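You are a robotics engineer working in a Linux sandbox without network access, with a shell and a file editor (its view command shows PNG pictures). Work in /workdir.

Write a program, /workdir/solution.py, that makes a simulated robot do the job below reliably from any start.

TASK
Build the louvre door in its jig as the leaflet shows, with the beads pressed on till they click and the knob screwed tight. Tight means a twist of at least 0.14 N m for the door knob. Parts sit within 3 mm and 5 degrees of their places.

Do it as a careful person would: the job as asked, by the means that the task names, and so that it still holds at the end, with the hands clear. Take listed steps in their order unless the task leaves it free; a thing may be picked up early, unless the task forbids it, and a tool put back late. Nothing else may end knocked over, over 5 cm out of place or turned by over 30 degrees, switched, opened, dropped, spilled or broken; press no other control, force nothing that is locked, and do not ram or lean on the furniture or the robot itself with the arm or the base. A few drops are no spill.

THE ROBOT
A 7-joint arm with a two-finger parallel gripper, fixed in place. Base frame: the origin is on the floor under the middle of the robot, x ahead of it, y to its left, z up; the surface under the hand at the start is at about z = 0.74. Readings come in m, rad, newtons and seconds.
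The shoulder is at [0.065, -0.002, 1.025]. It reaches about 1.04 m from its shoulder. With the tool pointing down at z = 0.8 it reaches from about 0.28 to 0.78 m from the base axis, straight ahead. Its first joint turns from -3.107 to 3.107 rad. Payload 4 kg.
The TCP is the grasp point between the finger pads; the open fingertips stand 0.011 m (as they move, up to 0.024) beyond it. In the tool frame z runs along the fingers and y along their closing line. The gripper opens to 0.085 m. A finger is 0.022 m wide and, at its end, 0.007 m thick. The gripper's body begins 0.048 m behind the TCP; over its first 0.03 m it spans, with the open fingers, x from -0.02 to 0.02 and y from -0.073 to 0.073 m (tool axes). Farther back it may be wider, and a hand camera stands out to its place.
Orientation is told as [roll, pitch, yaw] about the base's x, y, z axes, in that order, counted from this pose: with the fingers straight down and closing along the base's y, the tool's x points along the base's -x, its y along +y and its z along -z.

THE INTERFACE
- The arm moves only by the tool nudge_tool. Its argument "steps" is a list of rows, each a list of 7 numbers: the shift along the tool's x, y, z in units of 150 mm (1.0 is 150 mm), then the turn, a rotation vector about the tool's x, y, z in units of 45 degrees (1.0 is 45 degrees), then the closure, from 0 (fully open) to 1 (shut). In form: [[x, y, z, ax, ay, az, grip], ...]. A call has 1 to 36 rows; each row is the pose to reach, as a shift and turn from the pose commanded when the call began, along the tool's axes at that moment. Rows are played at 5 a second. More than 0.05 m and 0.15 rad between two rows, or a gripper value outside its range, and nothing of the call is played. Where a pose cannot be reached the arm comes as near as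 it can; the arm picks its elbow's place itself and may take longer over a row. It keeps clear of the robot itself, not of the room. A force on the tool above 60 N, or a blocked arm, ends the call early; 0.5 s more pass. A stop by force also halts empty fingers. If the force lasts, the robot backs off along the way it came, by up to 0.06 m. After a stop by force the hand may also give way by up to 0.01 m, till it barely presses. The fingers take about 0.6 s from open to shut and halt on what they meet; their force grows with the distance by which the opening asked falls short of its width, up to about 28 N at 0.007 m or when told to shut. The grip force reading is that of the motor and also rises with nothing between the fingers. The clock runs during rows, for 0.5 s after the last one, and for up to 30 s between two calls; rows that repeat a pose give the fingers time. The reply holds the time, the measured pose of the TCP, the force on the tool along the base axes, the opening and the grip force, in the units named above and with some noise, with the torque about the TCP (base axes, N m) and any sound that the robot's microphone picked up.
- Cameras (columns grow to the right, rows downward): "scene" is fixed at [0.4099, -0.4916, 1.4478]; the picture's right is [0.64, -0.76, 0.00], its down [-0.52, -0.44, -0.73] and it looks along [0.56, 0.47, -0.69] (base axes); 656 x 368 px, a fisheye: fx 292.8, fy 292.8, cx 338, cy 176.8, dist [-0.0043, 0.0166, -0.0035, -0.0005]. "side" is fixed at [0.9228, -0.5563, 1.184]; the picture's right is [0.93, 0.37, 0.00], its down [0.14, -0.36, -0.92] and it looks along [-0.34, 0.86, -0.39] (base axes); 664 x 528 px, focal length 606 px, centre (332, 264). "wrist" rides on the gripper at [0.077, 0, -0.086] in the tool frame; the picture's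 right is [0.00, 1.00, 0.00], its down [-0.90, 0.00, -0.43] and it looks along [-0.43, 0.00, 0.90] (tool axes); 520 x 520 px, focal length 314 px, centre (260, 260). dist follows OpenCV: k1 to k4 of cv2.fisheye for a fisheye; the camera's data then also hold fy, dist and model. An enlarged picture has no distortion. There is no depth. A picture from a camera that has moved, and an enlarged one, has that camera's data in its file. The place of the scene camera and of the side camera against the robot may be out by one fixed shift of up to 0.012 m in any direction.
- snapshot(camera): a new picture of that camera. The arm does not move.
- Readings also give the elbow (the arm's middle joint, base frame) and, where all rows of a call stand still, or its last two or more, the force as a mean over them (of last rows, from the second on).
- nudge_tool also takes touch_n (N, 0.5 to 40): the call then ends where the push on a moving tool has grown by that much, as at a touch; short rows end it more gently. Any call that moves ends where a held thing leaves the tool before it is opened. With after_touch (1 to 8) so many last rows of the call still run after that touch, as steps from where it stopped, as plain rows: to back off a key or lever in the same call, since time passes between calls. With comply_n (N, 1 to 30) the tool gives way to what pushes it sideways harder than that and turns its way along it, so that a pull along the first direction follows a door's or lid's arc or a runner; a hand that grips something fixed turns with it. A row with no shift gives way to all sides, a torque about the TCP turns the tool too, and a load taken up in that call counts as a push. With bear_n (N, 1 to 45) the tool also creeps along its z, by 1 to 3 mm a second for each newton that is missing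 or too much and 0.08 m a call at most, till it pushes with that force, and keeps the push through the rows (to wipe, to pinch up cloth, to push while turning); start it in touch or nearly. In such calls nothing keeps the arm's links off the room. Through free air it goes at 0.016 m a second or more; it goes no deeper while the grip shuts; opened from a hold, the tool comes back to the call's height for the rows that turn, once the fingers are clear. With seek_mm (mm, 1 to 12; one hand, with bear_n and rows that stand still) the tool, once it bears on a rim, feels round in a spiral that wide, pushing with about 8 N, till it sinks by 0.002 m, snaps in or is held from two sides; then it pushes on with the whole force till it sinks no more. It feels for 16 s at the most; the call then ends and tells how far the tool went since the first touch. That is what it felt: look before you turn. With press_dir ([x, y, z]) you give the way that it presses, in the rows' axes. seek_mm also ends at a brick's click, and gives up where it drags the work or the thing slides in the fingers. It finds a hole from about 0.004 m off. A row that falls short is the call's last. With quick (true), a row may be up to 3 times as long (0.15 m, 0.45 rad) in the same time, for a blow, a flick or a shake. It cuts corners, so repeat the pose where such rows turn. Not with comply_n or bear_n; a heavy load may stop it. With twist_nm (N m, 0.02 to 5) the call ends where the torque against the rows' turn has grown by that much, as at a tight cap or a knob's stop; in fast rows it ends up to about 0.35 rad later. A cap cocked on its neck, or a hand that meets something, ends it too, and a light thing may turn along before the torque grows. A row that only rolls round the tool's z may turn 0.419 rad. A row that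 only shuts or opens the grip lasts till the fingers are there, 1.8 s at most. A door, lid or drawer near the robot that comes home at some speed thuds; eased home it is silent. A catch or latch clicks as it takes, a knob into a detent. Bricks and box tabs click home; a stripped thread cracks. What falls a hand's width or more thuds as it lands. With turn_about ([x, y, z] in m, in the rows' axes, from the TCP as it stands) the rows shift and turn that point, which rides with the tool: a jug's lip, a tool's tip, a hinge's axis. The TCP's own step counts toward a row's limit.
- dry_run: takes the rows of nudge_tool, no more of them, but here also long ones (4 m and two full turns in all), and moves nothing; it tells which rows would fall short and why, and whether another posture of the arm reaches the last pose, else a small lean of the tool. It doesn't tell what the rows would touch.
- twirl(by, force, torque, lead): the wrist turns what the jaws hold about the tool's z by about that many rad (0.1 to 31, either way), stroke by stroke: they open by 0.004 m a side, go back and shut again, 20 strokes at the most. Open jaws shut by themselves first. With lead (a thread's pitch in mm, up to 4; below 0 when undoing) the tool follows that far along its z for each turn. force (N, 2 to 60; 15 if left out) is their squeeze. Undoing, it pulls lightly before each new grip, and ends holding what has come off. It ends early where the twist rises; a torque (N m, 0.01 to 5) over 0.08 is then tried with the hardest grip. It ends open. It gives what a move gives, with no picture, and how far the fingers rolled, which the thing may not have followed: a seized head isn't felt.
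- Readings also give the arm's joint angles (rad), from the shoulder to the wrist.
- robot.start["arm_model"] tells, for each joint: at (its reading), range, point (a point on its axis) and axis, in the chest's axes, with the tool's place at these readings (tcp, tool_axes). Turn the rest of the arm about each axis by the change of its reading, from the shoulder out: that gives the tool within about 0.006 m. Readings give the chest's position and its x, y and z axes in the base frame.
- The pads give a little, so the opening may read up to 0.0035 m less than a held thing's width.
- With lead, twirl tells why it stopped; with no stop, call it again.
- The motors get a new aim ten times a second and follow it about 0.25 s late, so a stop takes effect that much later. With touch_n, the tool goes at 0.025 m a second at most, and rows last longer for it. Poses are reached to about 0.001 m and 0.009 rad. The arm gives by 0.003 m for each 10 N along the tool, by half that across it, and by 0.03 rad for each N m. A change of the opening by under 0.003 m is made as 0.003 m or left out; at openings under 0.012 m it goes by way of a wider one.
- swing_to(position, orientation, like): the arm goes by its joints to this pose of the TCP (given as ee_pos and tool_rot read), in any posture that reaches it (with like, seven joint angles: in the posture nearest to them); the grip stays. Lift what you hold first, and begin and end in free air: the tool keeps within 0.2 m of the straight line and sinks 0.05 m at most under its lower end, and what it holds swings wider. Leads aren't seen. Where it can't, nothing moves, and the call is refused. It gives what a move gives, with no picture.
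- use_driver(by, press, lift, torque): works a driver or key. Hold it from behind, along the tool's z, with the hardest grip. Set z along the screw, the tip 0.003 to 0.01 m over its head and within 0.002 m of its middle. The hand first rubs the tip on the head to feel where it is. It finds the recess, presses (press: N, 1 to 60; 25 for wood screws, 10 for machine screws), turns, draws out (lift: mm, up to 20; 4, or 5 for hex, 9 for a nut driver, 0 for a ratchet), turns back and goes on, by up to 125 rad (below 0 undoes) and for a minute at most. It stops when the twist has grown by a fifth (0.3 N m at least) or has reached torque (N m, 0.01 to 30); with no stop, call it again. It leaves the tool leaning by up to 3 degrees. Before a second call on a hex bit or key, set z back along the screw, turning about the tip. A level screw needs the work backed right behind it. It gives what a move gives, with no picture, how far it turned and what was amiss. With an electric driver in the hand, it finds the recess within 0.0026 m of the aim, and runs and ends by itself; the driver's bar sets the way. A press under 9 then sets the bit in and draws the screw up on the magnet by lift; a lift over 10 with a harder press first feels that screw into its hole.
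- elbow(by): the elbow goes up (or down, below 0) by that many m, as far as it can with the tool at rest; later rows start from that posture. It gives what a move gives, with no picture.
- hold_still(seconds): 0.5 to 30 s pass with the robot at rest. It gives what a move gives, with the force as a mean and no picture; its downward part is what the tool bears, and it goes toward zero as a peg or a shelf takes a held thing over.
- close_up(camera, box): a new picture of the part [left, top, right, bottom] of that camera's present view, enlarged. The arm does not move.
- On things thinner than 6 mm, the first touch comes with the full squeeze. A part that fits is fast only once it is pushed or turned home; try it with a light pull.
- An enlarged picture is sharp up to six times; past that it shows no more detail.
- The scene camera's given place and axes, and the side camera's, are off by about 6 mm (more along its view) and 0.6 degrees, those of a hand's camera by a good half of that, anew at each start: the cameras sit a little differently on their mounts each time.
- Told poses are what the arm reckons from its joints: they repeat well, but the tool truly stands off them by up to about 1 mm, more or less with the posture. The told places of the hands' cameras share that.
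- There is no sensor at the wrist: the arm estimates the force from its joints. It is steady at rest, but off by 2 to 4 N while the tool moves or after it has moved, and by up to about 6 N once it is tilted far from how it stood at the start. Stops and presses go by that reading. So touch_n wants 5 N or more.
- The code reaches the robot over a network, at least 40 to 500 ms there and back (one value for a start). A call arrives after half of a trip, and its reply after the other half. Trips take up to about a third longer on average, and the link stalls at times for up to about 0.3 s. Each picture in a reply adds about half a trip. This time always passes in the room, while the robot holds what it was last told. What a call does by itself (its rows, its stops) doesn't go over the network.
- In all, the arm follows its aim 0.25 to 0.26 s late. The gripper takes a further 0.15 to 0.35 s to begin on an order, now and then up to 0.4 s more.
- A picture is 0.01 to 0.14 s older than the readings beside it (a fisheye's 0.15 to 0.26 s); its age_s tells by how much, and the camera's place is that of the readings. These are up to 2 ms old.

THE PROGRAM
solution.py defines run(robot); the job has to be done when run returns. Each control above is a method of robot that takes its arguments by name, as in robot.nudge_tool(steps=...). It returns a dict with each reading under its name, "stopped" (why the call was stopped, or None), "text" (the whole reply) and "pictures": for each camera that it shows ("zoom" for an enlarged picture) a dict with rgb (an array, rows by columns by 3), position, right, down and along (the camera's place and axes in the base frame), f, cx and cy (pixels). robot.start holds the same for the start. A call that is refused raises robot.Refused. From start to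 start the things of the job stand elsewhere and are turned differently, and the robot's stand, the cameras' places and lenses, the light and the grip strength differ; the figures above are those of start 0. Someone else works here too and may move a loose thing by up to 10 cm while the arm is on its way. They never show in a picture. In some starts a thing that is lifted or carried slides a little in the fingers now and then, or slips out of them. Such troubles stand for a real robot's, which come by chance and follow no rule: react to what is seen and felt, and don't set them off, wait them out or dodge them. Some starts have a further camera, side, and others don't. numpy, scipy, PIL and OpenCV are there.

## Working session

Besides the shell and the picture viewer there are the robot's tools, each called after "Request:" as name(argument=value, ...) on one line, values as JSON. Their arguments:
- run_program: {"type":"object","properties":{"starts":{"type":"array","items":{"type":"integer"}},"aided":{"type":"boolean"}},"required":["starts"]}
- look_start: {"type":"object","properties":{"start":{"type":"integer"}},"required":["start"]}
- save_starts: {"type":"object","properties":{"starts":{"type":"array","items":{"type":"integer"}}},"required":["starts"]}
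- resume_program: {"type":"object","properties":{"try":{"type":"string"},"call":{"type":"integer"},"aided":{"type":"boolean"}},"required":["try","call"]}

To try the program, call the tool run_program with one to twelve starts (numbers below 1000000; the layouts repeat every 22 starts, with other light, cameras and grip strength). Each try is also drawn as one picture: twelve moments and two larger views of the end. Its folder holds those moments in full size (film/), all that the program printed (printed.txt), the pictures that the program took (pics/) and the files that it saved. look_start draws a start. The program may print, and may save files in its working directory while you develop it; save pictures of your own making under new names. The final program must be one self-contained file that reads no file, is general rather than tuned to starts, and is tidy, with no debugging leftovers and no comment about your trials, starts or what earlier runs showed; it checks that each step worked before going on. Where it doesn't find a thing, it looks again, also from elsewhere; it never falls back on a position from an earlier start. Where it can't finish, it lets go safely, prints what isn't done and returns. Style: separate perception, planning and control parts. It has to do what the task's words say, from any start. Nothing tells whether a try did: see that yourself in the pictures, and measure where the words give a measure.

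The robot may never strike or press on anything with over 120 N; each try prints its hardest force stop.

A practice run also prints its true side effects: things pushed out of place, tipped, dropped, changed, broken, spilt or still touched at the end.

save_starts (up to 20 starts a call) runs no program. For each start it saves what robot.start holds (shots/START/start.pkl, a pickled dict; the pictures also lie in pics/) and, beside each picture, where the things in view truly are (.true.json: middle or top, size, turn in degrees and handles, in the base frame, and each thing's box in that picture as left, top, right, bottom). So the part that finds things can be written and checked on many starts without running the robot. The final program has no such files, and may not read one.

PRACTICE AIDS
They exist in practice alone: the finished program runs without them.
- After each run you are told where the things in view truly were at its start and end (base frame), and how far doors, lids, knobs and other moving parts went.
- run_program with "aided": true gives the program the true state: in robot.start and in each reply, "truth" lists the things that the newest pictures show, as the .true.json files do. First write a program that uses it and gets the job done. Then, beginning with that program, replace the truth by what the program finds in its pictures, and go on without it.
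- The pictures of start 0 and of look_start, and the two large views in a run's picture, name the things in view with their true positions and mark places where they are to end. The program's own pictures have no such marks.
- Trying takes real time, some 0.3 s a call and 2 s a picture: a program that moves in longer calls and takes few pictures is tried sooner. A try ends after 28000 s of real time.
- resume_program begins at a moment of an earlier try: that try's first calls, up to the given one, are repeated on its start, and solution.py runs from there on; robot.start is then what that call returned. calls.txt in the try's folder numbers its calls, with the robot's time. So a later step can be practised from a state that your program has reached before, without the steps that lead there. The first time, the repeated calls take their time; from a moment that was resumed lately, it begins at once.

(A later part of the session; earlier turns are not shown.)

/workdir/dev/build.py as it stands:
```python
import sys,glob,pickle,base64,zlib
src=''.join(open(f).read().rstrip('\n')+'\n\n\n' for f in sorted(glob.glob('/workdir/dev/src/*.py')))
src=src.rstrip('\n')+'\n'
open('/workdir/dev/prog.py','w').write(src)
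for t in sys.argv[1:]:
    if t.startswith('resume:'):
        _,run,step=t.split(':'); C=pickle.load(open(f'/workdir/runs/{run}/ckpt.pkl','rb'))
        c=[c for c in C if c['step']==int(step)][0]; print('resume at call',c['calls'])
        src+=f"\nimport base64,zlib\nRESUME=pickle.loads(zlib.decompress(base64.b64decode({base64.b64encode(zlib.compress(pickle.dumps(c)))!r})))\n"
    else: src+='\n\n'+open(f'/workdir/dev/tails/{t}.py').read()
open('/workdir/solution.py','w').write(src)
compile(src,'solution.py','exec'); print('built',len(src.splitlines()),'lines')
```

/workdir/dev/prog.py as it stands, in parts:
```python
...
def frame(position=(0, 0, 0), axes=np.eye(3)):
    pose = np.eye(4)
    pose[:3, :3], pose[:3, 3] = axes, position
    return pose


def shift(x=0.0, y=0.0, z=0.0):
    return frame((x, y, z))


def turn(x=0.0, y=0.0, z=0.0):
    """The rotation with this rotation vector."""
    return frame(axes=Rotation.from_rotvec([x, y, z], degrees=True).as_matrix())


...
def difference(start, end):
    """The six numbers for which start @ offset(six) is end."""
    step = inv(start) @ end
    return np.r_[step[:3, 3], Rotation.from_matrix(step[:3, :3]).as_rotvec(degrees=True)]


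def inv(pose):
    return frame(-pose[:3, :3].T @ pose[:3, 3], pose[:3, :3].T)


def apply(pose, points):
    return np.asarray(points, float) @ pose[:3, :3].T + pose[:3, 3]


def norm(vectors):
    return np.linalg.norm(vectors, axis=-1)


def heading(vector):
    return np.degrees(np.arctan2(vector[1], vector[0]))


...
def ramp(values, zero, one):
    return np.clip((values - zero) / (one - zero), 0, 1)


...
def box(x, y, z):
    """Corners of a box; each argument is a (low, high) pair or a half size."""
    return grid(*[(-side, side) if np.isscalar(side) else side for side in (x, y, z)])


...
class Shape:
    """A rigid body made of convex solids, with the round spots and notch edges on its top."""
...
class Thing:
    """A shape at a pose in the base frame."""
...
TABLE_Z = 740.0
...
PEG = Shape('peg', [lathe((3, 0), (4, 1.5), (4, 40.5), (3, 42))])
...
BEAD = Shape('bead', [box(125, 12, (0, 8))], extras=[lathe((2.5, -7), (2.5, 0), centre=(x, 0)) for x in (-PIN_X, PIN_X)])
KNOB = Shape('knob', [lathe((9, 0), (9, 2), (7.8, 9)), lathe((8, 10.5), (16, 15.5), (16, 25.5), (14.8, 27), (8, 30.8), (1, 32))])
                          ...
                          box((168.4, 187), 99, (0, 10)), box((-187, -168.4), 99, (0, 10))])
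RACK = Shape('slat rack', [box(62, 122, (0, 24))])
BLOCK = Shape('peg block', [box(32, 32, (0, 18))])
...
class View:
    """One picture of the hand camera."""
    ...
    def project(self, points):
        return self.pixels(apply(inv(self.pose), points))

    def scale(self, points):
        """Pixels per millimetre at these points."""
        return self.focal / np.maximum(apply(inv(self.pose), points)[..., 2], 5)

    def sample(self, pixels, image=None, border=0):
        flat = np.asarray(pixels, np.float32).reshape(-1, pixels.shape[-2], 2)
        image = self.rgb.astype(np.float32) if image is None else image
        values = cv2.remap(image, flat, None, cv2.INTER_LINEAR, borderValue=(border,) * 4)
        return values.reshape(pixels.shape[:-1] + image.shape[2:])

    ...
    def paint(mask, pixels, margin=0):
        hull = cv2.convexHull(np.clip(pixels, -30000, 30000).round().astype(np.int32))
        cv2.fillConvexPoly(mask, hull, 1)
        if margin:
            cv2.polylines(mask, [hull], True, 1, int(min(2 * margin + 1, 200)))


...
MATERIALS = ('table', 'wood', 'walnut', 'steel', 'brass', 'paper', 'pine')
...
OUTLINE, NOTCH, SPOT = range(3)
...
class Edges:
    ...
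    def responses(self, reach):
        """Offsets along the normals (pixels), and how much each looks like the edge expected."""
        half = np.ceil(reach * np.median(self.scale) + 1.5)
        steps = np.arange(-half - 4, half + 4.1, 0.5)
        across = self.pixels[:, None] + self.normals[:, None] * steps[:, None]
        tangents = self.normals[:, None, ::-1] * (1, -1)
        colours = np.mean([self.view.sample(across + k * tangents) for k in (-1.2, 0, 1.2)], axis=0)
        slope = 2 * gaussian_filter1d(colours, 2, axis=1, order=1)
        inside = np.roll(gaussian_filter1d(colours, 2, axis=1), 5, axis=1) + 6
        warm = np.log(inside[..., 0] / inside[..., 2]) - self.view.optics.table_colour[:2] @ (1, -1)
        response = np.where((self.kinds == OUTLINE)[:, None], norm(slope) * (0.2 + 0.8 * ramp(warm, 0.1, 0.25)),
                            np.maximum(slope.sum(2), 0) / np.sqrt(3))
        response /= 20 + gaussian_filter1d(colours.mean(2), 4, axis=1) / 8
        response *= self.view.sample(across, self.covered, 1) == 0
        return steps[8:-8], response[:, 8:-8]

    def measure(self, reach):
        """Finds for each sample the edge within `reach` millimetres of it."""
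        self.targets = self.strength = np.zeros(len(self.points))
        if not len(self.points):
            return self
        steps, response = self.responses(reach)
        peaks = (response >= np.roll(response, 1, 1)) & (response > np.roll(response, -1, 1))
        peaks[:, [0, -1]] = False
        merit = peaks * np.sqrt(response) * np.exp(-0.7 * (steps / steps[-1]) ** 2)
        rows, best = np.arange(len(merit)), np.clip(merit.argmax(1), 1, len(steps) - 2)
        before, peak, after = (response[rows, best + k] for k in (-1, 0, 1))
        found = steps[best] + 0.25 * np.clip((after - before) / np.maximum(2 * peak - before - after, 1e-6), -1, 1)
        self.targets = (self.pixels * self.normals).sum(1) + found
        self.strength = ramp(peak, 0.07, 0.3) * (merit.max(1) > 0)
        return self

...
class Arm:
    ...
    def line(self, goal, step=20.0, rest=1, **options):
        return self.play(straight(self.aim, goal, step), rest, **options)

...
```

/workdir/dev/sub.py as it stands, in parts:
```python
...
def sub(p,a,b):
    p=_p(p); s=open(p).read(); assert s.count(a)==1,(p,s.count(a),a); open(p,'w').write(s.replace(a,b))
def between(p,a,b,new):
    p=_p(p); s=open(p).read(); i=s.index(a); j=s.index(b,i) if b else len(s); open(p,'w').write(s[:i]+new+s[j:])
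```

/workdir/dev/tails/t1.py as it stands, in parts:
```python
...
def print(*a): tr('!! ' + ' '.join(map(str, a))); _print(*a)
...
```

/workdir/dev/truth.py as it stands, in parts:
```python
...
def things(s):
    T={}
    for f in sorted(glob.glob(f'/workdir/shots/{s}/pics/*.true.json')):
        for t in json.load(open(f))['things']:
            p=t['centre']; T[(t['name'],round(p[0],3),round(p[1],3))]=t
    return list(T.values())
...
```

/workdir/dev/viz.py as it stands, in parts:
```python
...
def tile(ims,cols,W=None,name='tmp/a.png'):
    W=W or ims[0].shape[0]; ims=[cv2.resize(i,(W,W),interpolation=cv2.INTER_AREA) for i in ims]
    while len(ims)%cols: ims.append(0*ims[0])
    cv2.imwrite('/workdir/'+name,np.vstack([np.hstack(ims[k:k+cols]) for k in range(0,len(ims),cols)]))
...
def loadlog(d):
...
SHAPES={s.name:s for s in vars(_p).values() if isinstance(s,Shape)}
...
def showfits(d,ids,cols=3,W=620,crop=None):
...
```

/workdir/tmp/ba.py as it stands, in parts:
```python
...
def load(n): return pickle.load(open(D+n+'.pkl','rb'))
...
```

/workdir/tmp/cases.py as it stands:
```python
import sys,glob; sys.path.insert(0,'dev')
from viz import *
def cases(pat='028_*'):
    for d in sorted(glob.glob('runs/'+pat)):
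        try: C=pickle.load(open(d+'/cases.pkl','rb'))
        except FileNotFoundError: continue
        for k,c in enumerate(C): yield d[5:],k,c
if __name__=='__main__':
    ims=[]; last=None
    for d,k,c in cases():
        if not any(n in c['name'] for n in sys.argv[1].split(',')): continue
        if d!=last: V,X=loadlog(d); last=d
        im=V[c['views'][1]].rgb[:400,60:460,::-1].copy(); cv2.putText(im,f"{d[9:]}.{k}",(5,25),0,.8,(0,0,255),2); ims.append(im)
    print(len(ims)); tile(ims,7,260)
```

```bash
cd /workdir; sed -n 260,268p runs/028_start18/trace.txt | sed -E 's/ +/ /g'| cut -c1-170;  sed -n 288,298p runs/028_start18/trace.txt | sed -E 's/ +/ /g'| cut -c1-170; python3 - <<'E'
import sys; sys.path.insert(0,'dev')
from viz import *
showfits('028_start18',[86,89,94],3,620)
E
```

```text
== 8 slat 1
 take slat at [242. -95. 3. 0. 0. 90.] (0, 21, 7, 0, 0, 0, 0) w=6.0
 #156 nudge n=4 F=[ 0.2 0.9 -1.5] gap=12.3 | err=[-0.5 0.1 -0.6 0.2 -0.2 0.1]
 #157 nudge n=21 F=[-0.2 0.1 -1.2] gap=12.3 | err=[ 1.2 1.1 1.7 0.2 -0. -0.1]
 #158 nudge n=3 F=[-0.8 0.4 -1.1] gap=12.3 | err=[ 0. -0.2 0.5 0.2 -0. -0.2]
 view 54 q=[-0.2 0.9 -0.6 1.3 0.5 1.1 0.3]
 fit84 slat v[54] d=[-0.06 0.5 0.06 0. -0. -0.02] sup=0.71/0.00 n=90
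 #160 nudge n=11 {'touch_n': 9} F=[0.1 0.7 0.2] gap=12.3 | err=[ 0.4 -0.4 0.5 0.2 -0. -0.2]
 #161 nudge n=4 F=[-0.5 0.1 -0.7] gap=5.9 | err=[ 0.5 -0.3 0.2 -0.2 -0.3 -0.3]
== 9 slat 2
 take slat at [268. -95. 3. 0. 0. 90.] (0, 21, 7, 0, 0, 0, 0) w=6.0
 #179 nudge n=4 F=[ 1.2 0.3 -3.1] gap=12.9 | err=[-0.1 0.2 0.2 0.1 0.1 -0.2]
 #180 nudge n=22 F=[ 0.8 0.3 -3.2] gap=12.9 | err=[-0.4 0.2 0.4 0.1 -0.2 -0.1]
 view 59 q=[-0.2 0.9 -0.7 1.2 0.6 1.2 0.3]
 fit85 slat v[59] d=[ 0.04 -0.55 0.05 0. 0. -0.24] sup=0.55/0.00 n=90
 fit86 slat v[59] d=[-3.95 -0.55 0.05 0. 0. -0.24] sup=0.55/0.00 n=90
 fit87 slat v[59] d=[-0.3 -1.35 -0.04 -0. -0. 2.5 ] sup=0.32/0.00 n=90
 fit88 slat v[59] d=[ 4.03 -0.55 0.05 0. 0. -0.24] sup=0.55/0.00 n=90
 fit89 slat v[59] d=[ 0.03 -2.5 -0.04 -0.03 0. 0.07] sup=0.69/0.00 n=72
 #182 nudge n=12 {'touch_n': 9} F=[ 0.5 -0.7 -0.9] gap=12.9 stopped in row 12: TOUCH' | err=[ 0.4 0.3 -3.6 0.1 -0.2 -0. ]
```

View /workdir/tmp/a.png

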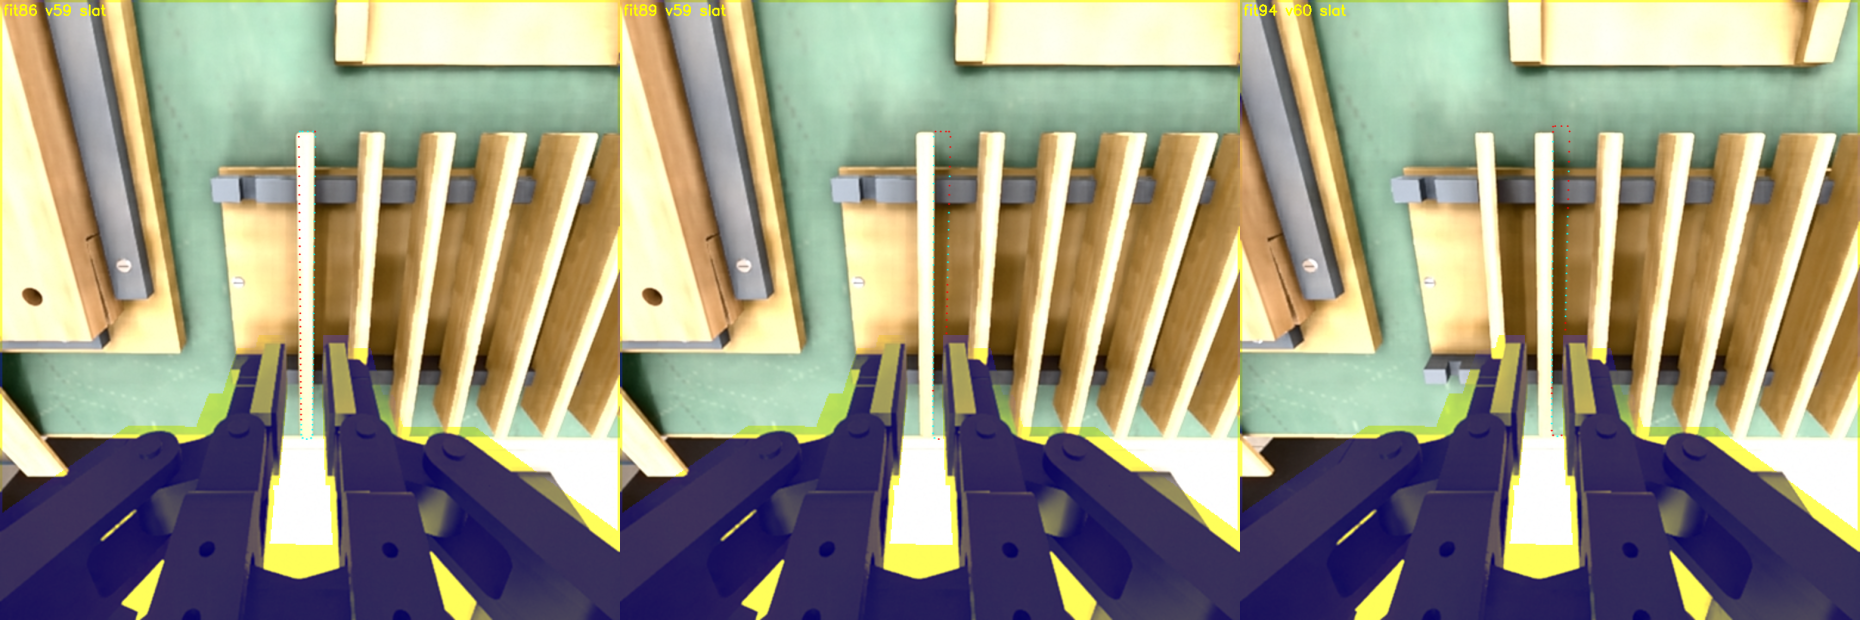

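```bash
cd /workdir; python3 - <<'E'
import sys; sys.path.insert(0,'dev')
from viz import *
V,X=loadlog('028_start18'); v=V[59]
_,vs,name,guess,pose,scr=X['fits'][85]
for y in (125,160,200,260):
    print(y); print(v.rgb[y,243:271].T)
print(v.project(apply(pose,[(60,-3,28.5),(60,3,28.5),(0,-3,28.5),(0,3,28.5),(-60,-3,28.5),(-60,3,28.5)])))
# how many starts are burnt out
import glob
for d in sorted(glob.glob('runs/02[278]_*')):
    V,X=loadlog(d[5:])
    try: ims=[V[i].rgb for i in range(14,min(len(V),60),5)]
    except Exception as e: continue
    print(d[5:], ' '.join(f'{np.mean([(im[...,c]>=253).mean() for im in ims]):.3f}' for c in range(3)), end=' | ')
E
```

```text
125
[[128 128 127 127 128 186 255 255 255 255 255 254 255 255 255 255 255 255 255 255 199 106 105 105 104 104 106 109]
 [150 150 148 146 140 189 255 255 255 255 255 254 255 255 255 255 255 255 255 255 199 115 122 125 124 125 128 131]
 [127 127 126 122 111 156 229 237 245 247 245 245 249 252 253 250 243 236 232 230 165  85  97 102 101 102 105 109]]
160
[[138 134 129 124 121 148 249 255 255 254 255 255 255 255 255 255 254 254 255 255 180  73  70  71  72  72  76  82]
 [141 137 131 124 117 137 237 255 255 255 255 255 255 255 255 255 254 254 255 255 167  62  64  68  70  70  74  80]
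 [149 144 138 131 118 126 219 242 249 254 255 255 255 255 254 247 235 224 216 216 133  48  62  71  73  74  77  83]]
200
[[241 237 235 233 233 226 250 255 255 255 255 254 255 254 255 255 255 255 255 255 176 106 114 116 116 114 116 118]
 [197 194 191 190 191 189 224 255 255 255 255 255 254 254 255 255 255 255 255 254 150  75  80  82  82  81  82  84]
 [136 134 131 130 132 132 177 225 242 251 253 253 254 254 254 248 237 224 214 203  98  22  26  26  26  24  25  27]]
260
[[251 247 246 244 244 240 235 255 255 255 255 255 255 255 255 255 255 255 255 228 128 111 115 115 116 115 113 114]
 [204 201 200 197 197 196 198 232 254 255 255 255 255 255 255 255 255 255 255 204  95  76  80  81  81  81  78  79]
 [139 136 135 133 133 132 135 176 210 223 232 240 244 246 245 240 233 225 220 158  45  23  25  24  25  25  23  23]]
[[263.68 143.08]
 [250.41 143.02]
 [262.58 262.28]
 [251.36 262.22]
 [261.77 349.61]
 [252.05 349.55]]
022_start10 0.001 0.000 0.000 | 022_start11 0.026 0.000 0.000 | 022_start12 0.000 0.000 0.000 | 022_start13 0.097 0.002 0.000 | 022_start14 0.001 0.000 0.000 | 022_start2 0.002 0.000 0.000 | 022_start3 0.054 0.003 0.000 | 022_start4 0.000 0.000 0.000 | 022_start5 0.019 0.000 0.000 | 022_start6 0.000 0.000 0.000 | 022_start8 0.015 0.001 0.000 | 022_start9 0.010 0.000 0.000 | 027_start12 0.000 0.000 0.000 | 027_start16 0.000 0.000 0.000 | 027_start17 0.000 0.000 0.000 | 027_start18 0.284 0.243 0.111 | 027_start19 0.000 0.000 0.000 | 027_start20 0.000 0.000 0.000 | 027_start21 0.010 0.002 0.001 | 027_start4 0.000 0.000 0.000 | 027_start5 0.064 0.000 0.000 | 027_start6 0.007 0.000 0.000 | 027_start7 0.017 0.000 0.000 | 027_start9 0.025 0.000 0.000 | 028_start0 0.032 0.000 0.000 | 028_start1 0.000 0.000 0.000 | 028_start10 0.003 0.000 0.000 | 028_start13 0.090 0.003 0.001 |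 028_start15 0.000 0.000 0.000 | 028_start18 0.215 0.187 0.041 | 028_start2 0.002 0.000 0.000 | 028_start21 0.010 0.003 0.002 | 028_start3 0.084 0.002 0.000 | 028_start6 0.046 0.004 0.000 | 028_start8 0.020 0.001 0.000 | 028_start9 0.020 0.000 0.000 | 
```

```bash
cd /workdir; rm -rf tmp/src_028; cp -r dev/src tmp/src_028; cat dev/sub.py; python3 dev/build.py; python3 - <<'E'
import sys; sys.path.insert(0,'dev'); sys.path.insert(0,'tmp')
from viz import *
from cases import cases
import json,glob
print([t for t in json.load(open(glob.glob('shots/0/pics/*scene.true.json')[0])) if 'rack' in str(t)] if 0 else open(glob.glob('shots/0/pics/*scene.true.json')[0]).read()[:0])
for d,k,c in cases('028_start21'):
    print(d,k,c['name'],c['views'])
V,X=loadlog('028_start21'); C=[c for d,k,c in cases('028_start21')]
c=C[6]; R=[p for n,p in c['things'] if n=='slat rack'][0]
ims=[]
for i in c['views']:
    v=V[i]; px=v.project(R[:3,3]); im=cv2.resize(v.rgb[...,::-1],None,fx=3,fy=3,interpolation=cv2.INTER_CUBIC)
    for b,col in ((box(62,122,(0,8)),(0,0,255)),(box((44,56),122,(8,24)),(255,255,0)),(box((-56,-44),122,(8,24)),(255,255,0))):
        P=(v.project(apply(R,b))+.5)*3-.5
        for a in range(8):
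            for e in (1,2,4):
                if not a&e: cv2.line(im,tuple(P[a].astype(int)),tuple(P[a|e].astype(int)),col,1,cv2.LINE_AA)
    x,y=np.clip(px*3-450,0,660).astype(int); ims.append(im[y:y+900,x:x+900])
tile(ims[:2],2,900)
E
```

```text
def _p(p): return '/workdir/dev/src/'+(p if p.endswith('.py') else p+'.py')
def sub(p,a,b):
    p=_p(p); s=open(p).read(); assert s.count(a)==1,(p,s.count(a),a); open(p,'w').write(s.replace(a,b))
def between(p,a,b,new):
    p=_p(p); s=open(p).read(); i=s.index(a); j=s.index(b,i) if b else len(s); open(p,'w').write(s[:i]+new+s[j:])
built 1646 lines

028_start21 0 peg [45, 46, 47, 48]
028_start21 1 peg [51, 52, 53, 54]
028_start21 2 slat [65, 66, 67, 68]
028_start21 3 slat [79, 80, 81, 82]
028_start21 4 slat [84, 85, 86, 87]
028_start21 5 bead [92, 93, 94, 95]
028_start21 6 bead [104, 105, 106, 107]
028_start21 7 knob [112, 113, 114, 115]
```

View /workdir/tmp/a.png

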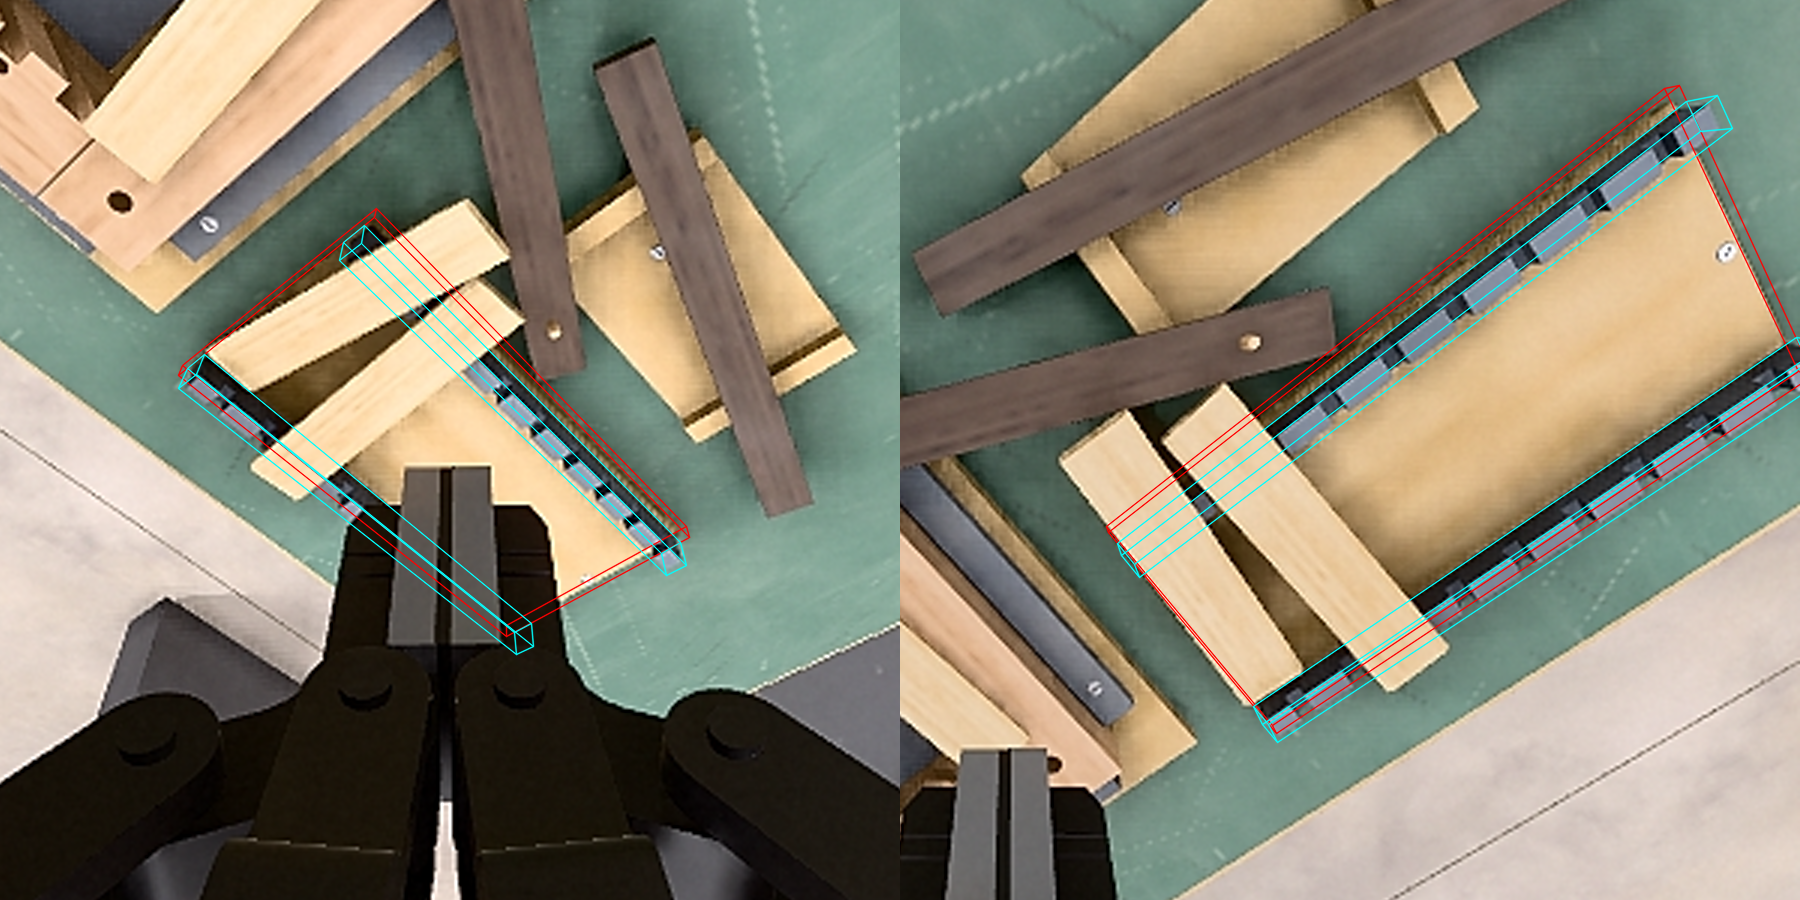

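```bash
cd /workdir; python3 - <<'E'
import sys; sys.path.insert(0,'dev')
from sub import *
sub('10_kit',"RACK = Shape('slat rack', [box(62, 122, (0, 24))])","RACK = Shape('slat rack', [box(62, 121, (0, 8)), box((45, 55), 122, (0, 24)), box((-55, -45), 122, (0, 24))])")
sub('22_fit','''        """Offsets along the normals (pixels), and how much each looks like the edge expected."""''','''        """Offsets along the normals (pixels), how much each looks like the edge expected, and the glare there."""''')
between('22_fit',"        response = np.where((self.kinds == OUTLINE)[:, None]","    def measure(self, reach):",'''        burnt_out = ramp(colours[..., :2].min(2), 243, 252)
        woody = np.maximum(ramp(warm, 0.1, 0.25), np.roll(burnt_out, 5, axis=1))
        response = np.where((self.kinds == OUTLINE)[:, None], norm(slope) * (0.2 + 0.8 * woody),
                            np.maximum(slope.sum(2), 0) / np.sqrt(3))
        response /= 20 + gaussian_filter1d(colours.mean(2), 4, axis=1) / 8
        response *= self.view.sample(across, self.covered, 1) == 0
        glare = 0.7 * (np.roll(burnt_out, 4, axis=1) - np.roll(burnt_out, -4, axis=1))
        return steps[8:-8], response[:, 8:-8], glare[:, 8:-8]

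''')
sub('22_fit',"steps, response = self.responses(reach)","steps, response, glare = self.responses(reach)")
sub('22_fit',"self.targets = (self.pixels * self.normals).sum(1) + found","self.targets = (self.pixels * self.normals).sum(1) + found - glare[rows, best]")
E
cat > dev/src/26_stray.py <<'E'
# ---- finding a part that may lie anyhow ----------------------------------------------

DIRECTIONS = 12                         # into how many classes the directions of edges are sorted


def render(view, things):
    """For each pixel: how deep the table or these things lie along the view, and a colour for the face seen there."""
    depth = np.full(view.hidden.shape, 3000.0)
    rays = np.dstack([*(np.indices(depth.shape)[::-1] - view.centre[:, None, None]) / view.focal, np.ones(depth.shape)])
    depth = np.minimum(depth, (view.pose[2, 3] - TABLE_Z) / np.maximum(-rays @ view.pose[2, :3], 1e-3))
    faces, palette = np.zeros(rays.shape, np.float32), np.random.default_rng(0)
    for thing in things:
        camera = inv(thing.pose) @ view.pose
        for piece, planes in zip(thing.shape.pieces, thing.shape.planes):
            mask = np.zeros(depth.shape, np.uint8)
            View.paint(mask, view.project(apply(thing.pose, piece)))
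            where = np.nonzero(mask)
            slopes = rays[where] @ (planes[:, :3] @ camera[:3, :3]).T
            entries = np.where(slopes < 0, (planes @ camera[:, 3]) / np.maximum(-slopes, 1e-9), 0)
            nearer = entries.max(1) < depth[where] - 0.2
            where = where[0][nearer], where[1][nearer]
            depth[where] = entries.max(1)[nearer]
            faces[where] = (palette.uniform(0, 255, 3) + 90 * planes[:, :3])[entries.argmax(1)[nearer]]
    return depth.astype(np.float32), faces


def direction_class(vectors):
    return np.round(np.arctan2(vectors[..., 1], vectors[..., 0]) / np.pi * DIRECTIONS).astype(int) % DIRECTIONS


def thin_edges(image):
    """For each pixel: the strength of the edge through it, or 0, and that edge's direction."""
    smooth = cv2.GaussianBlur(image, (0, 0), 1)
    slopes = np.stack([cv2.Sobel(smooth, -1, 1, 0), cv2.Sobel(smooth, -1, 0, 1)], axis=-1)
    slope = np.take_along_axis(slopes, norm(slopes).argmax(2)[..., None, None], 2)[:, :, 0]
    ridges = cv2.Canny(*(np.int16(16 * slope[..., k]) for k in range(2)), 50, 50, L2gradient=True) > 0
    return ridges * norm(slopes.reshape(*slope.shape[:2], -1)) / 4 / (20 + abs(smooth).mean(2) / 8), slope[..., ::-1] * (1, -1)


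def edge_distances(edges, classes):
    """For each class of direction and each pixel, the distance (quarter pixels) to such an edge."""
    alike = [edges & ((classes - k + 1) % DIRECTIONS < 3) for k in range(DIRECTIONS)]
    return np.array([np.minimum(4 * cv2.distanceTransform(np.uint8(~mask), cv2.DIST_L2, 3), 255) for mask in alike], np.uint8)


class Clues:
    """The edges in a picture that the known things do not account for, and where it has a part's colour."""

    def __init__(self, view, shape, known):
        self.view = view
        self.depth, faces = render(view, known)
        self.depth[view.hidden > 0] = 0
        expected, directions = thin_edges(faces)
        accounted = edge_distances(expected > 0.2, direction_class(directions))
        self.strength, self.directions = thin_edges(view.rgb.astype(np.float32))
        classes = direction_class(self.directions)
        self.strength *= (np.take_along_axis(accounted, classes[None], 0)[0] > 8) & (view.hidden == 0)
        self.distances = [edge_distances(self.strength > least, classes) for least in (0.2, 0.7)]
        shares = dict(zip(MATERIALS, np.moveaxis(view.materials, 2, 0)))
        self.colour = (shares['walnut'] if shape in (PEG, BEAD) else shares['brass'] if shape is KNOB
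                       else np.maximum(shares['pine'], 0.6 * shares['walnut']))

    def guesses(self, bar, count, random):
        """Placings (position, yaw, pitch, roll) of a bar that would each account for a bit of edge."""
        weights = np.minimum(self.strength, 1.5).astype(float) * cv2.dilate(self.colour, np.ones((5, 5))) + 1e-9
        rows, columns = np.unravel_index(random.choice(weights.size, count, p=weights.ravel() / weights.sum()), weights.shape)
        rays = np.c_[(np.c_[columns, rows] - self.view.centre) / self.view.focal, np.ones(count)]
        points = apply(self.view.pose, rays * (self.depth[rows, columns] - random.uniform(0, 45, count))[:, None])
        across = np.cross(rays, np.c_[self.directions[rows, columns], np.zeros(count)]) @ self.view.pose[:3, :3].T
        angles = np.c_[heading(across.T) + 90 + random.normal(0, 2, count),
                       random.normal(0, 1, count) * random.choice((0, 6, 2000 / bar.size[0]), count, p=(0.4, 0.4, 0.2)),
                       random.choice((0, 90), count) + random.normal(0, 30, count) * random.integers(2, size=count)]
        sides = np.c_[random.uniform(-1, 1, count), random.choice((-1, 1), (count, 2))] * bar.size
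        return np.c_[points + attitudes(angles).apply(sides), angles]

    def scores(self, bar, centres, axes, tolerance):
        """For each placing of the bar: the share of it in view, and how well that share is borne out."""
        points, ends, inner = bar.outline(centres, axes, self.view.pose[:3, 3])
        local = apply(inv(self.view.pose), np.concatenate([points, ends, inner], axis=1))
        pixels = self.view.pixels(local)
        columns, rows = np.moveaxis(np.clip(pixels.round(), 0, len(self.depth) - 1).astype(int), 2, 0)
        seen = local[..., 2] < self.depth[rows, columns] + 2 + tolerance
        rim = points.shape[1] + ends.shape[1]
        classes = (direction_class(pixels[:, -1] - pixels[:, rim])[:, None] + DIRECTIONS // 2 * (np.arange(rim) >= points.shape[1]))
        spread = 4 * (1 + tolerance * self.view.focal / np.maximum(local[:, :rim, 2], 50))
        edges = sum(ramp(distances[classes % DIRECTIONS, rows[:, :rim], columns[:, :rim]], spread, 0) for distances in self.distances) / 2
        colour = (self.colour[rows[:, rim:], columns[:, rim:]] * seen[:, rim:]).sum(1) / (seen[:, rim:].sum(1) + 0.1)
        return seen[:, :rim].mean(1), (edges * seen[:, :rim]).mean(1) * (0.2 + 0.8 * colour)


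def attitudes(angles):
    return Rotation.from_euler('ZYX', angles, degrees=True)


class Bar:
    """A part taken as a plain bar along x, with a round or an oblong section."""

    def __init__(self, shape):
        corners = np.vstack(shape.solids)
        self.round = shape in (PEG, KNOB)
        self.frame = shift(*(corners.min(0) + corners.max(0)) / 2) @ turn(y=-90 * self.round)
        self.size = apply(inv(self.frame), corners).max(0)
        if shape is KNOB:
            self.frame, self.size = shift(z=5) @ self.frame, self.size * (0.75, 1, 1)

    def outline(self, centres, axes, eye):
        """For each placing: points on the two long sides of its outline as seen from the eye, on the ends, and inside."""
        def farthest(directions):
            local = np.einsum('nij,ni->nj', axes, directions) * (0, 1, 1)
            local = local / (norm(local)[:, None] + 1e-9) if self.round else np.sign(local)
            return np.einsum('nij,nj->ni', axes, local * self.size)[:, None]

        half, across = self.size[0] * axes[:, None, :, 0], np.cross(axes[..., 0], centres - eye)
        side, end = farthest(across), farthest(np.cross(centres - eye, across))
        end = end * (1 if self.round else 0.5)
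        spine = np.linspace(-0.95, 0.95, 8)[:, None] * half
        cap = half + end + np.array([[-0.4], [0.4]]) * side
        return (centres[:, None] + np.concatenate(points, axis=1) for points in
                ([spine + side, spine - side], [cap, -cap], [0.9 * spine[:, ::2] + 0.5 * side, 0.9 * spine[:, 1::2] - 0.5 * side][::1]))


class Hunt:
    """The search for a part in some pictures, among the known things."""

    def __init__(self, views, shape, known):
        self.bar, self.clues = Bar(shape), [Clues(view, shape, known) for view in views]
        self.random = np.random.default_rng(0)

    def scores(self, centres, axes, tolerance):
        seen, borne_out = np.sum([clue.scores(self.bar, centres, axes, tolerance) for clue in self.clues], axis=0)
        return borne_out / (seen + 1)

    def score(self, pose):
        pose = pose @ self.bar.frame
        return self.scores(pose[None, :3, 3], pose[None, :3, :3], 1)[0]

    def best(self, count):
        """The likeliest poses, found by varying the better of many guesses again and again."""
        placings = np.vstack([clue.guesses(self.bar, 5000, self.random) for clue in self.clues])
        for tolerance, keep in ((6, 400), (5, 300), (4, 200), (3, 150), (2.5, 100), (2, 60), (1.5, 40), (1.2, 30), (1, 20), (1, count)):
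            scores = self.scores(placings[:, :3], attitudes(placings[:, 3:]).as_matrix(), tolerance)
            placings = self.distinct(placings[np.argsort(-scores)], keep, 1.5 * tolerance if keep > count else 4)
            best, placings = placings, self.varied(placings, 8000, tolerance)
        return [frame(placing[:3], attitudes(placing[3:]).as_matrix()) @ inv(self.bar.frame) for placing in best]

    def distinct(self, placings, count, cell):
        return placings[np.sort(np.unique((placings[:, :3] / cell).round(), axis=0, return_index=True)[1])[:count]]

    def varied(self, placings, count, tolerance):
        chosen = placings[np.arange(count) % len(placings)]
        swing = np.degrees(1 / self.bar.size[0])
        steps = self.random.normal(0, tolerance, (count, 6)) * (self.random.random((count, 6)) < 0.5)
        steps[:len(placings)] = 0
        level = attitudes(chosen[:, 3:] * (1, 1, 0))
        return chosen + np.c_[level.apply(steps[:, :3] * (2, 0.5, 1)), steps[:, 3:] * (0.7 * swing, 1.5 * swing, 5)]
E
python3 dev/build.py
cat > tmp/h1.py <<'E'
import sys,glob,time; sys.path.insert(0,'dev'); sys.path.insert(0,'tmp')
from viz import *
from cases import cases
def wire(im,v,shape,pose,col,k):
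    for s in shape.solids:
        P=(v.project(apply(pose,s))+.5)*k-.5; cv2.polylines(im,[(cv2.convexHull(P.astype(np.float32))*16).astype(np.int32)],True,col,1,cv2.LINE_AA,4)
def crop(v,shape,poses,centre,W=260,cols=((0,0,255),(255,0,0),(255,0,255))):
    k=2; im=cv2.resize(v.rgb[...,::-1],None,fx=k,fy=k,interpolation=cv2.INTER_CUBIC)
    for p,c in list(zip(poses,cols))[::-1]: wire(im,v,shape,p,c,k)
    h=int(np.clip((shape.high-shape.low).max()*0.62*v.scale(centre),45,255)*k); x,y=np.clip(v.project(centre)*k,h,520*k-h).astype(int)
    return cv2.resize(im[y-h:y+h,x-h:x+h],(W,W),interpolation=cv2.INTER_AREA if 2*h>W else cv2.INTER_CUBIC)
if __name__=='__main__':
    d,k=sys.argv[1],int(sys.argv[2]); c=[c for _,j,c in cases(d) if j==k][0]; V,X=loadlog(d)
    known=[Thing(SHAPES[n],p) for n,p in c['things']]; S=SHAPES[c['name']]
    t=time.time(); H=Hunt([V[i] for i in c['views']],S,known); print(time.time()-t); P=H.best(5); print(time.time()-t)
    for p in P: print(rel:=difference(X['J'],p),H.score(p))
    ims=[]
    for cl in H.clues:
        im=cl.view.rgb[...,::-1].copy()//2; im[cl.strength>.2]=(0,255,0); im[cl.strength>.7]=(0,255,255); ims.append(im)
    for cl in H.clues: ims.append(crop(cl.view,S,P,apply(P[0],(0,0,10)),520))
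    tile(ims,4,480)
E
python3 tmp/h1.py 028_start21 2
```

```text
built 1806 lines
1.3421893119812012
3.063790798187256
[295.48 -79.7   11.83  64.52 -59.03 -70.55] 0.7259983354746342
[295.24 -79.95  11.49  63.57 -57.51 -71.57] 0.7216727986697987
[295.41 -80.56  11.82  64.56 -59.   -70.58] 0.7074851117058991
[295.25 -80.4   11.88  63.61 -57.5  -71.69] 0.7056036908491247
[295.07 -76.39  11.66  63.12 -59.54 -69.88] 0.5719529931348386
```

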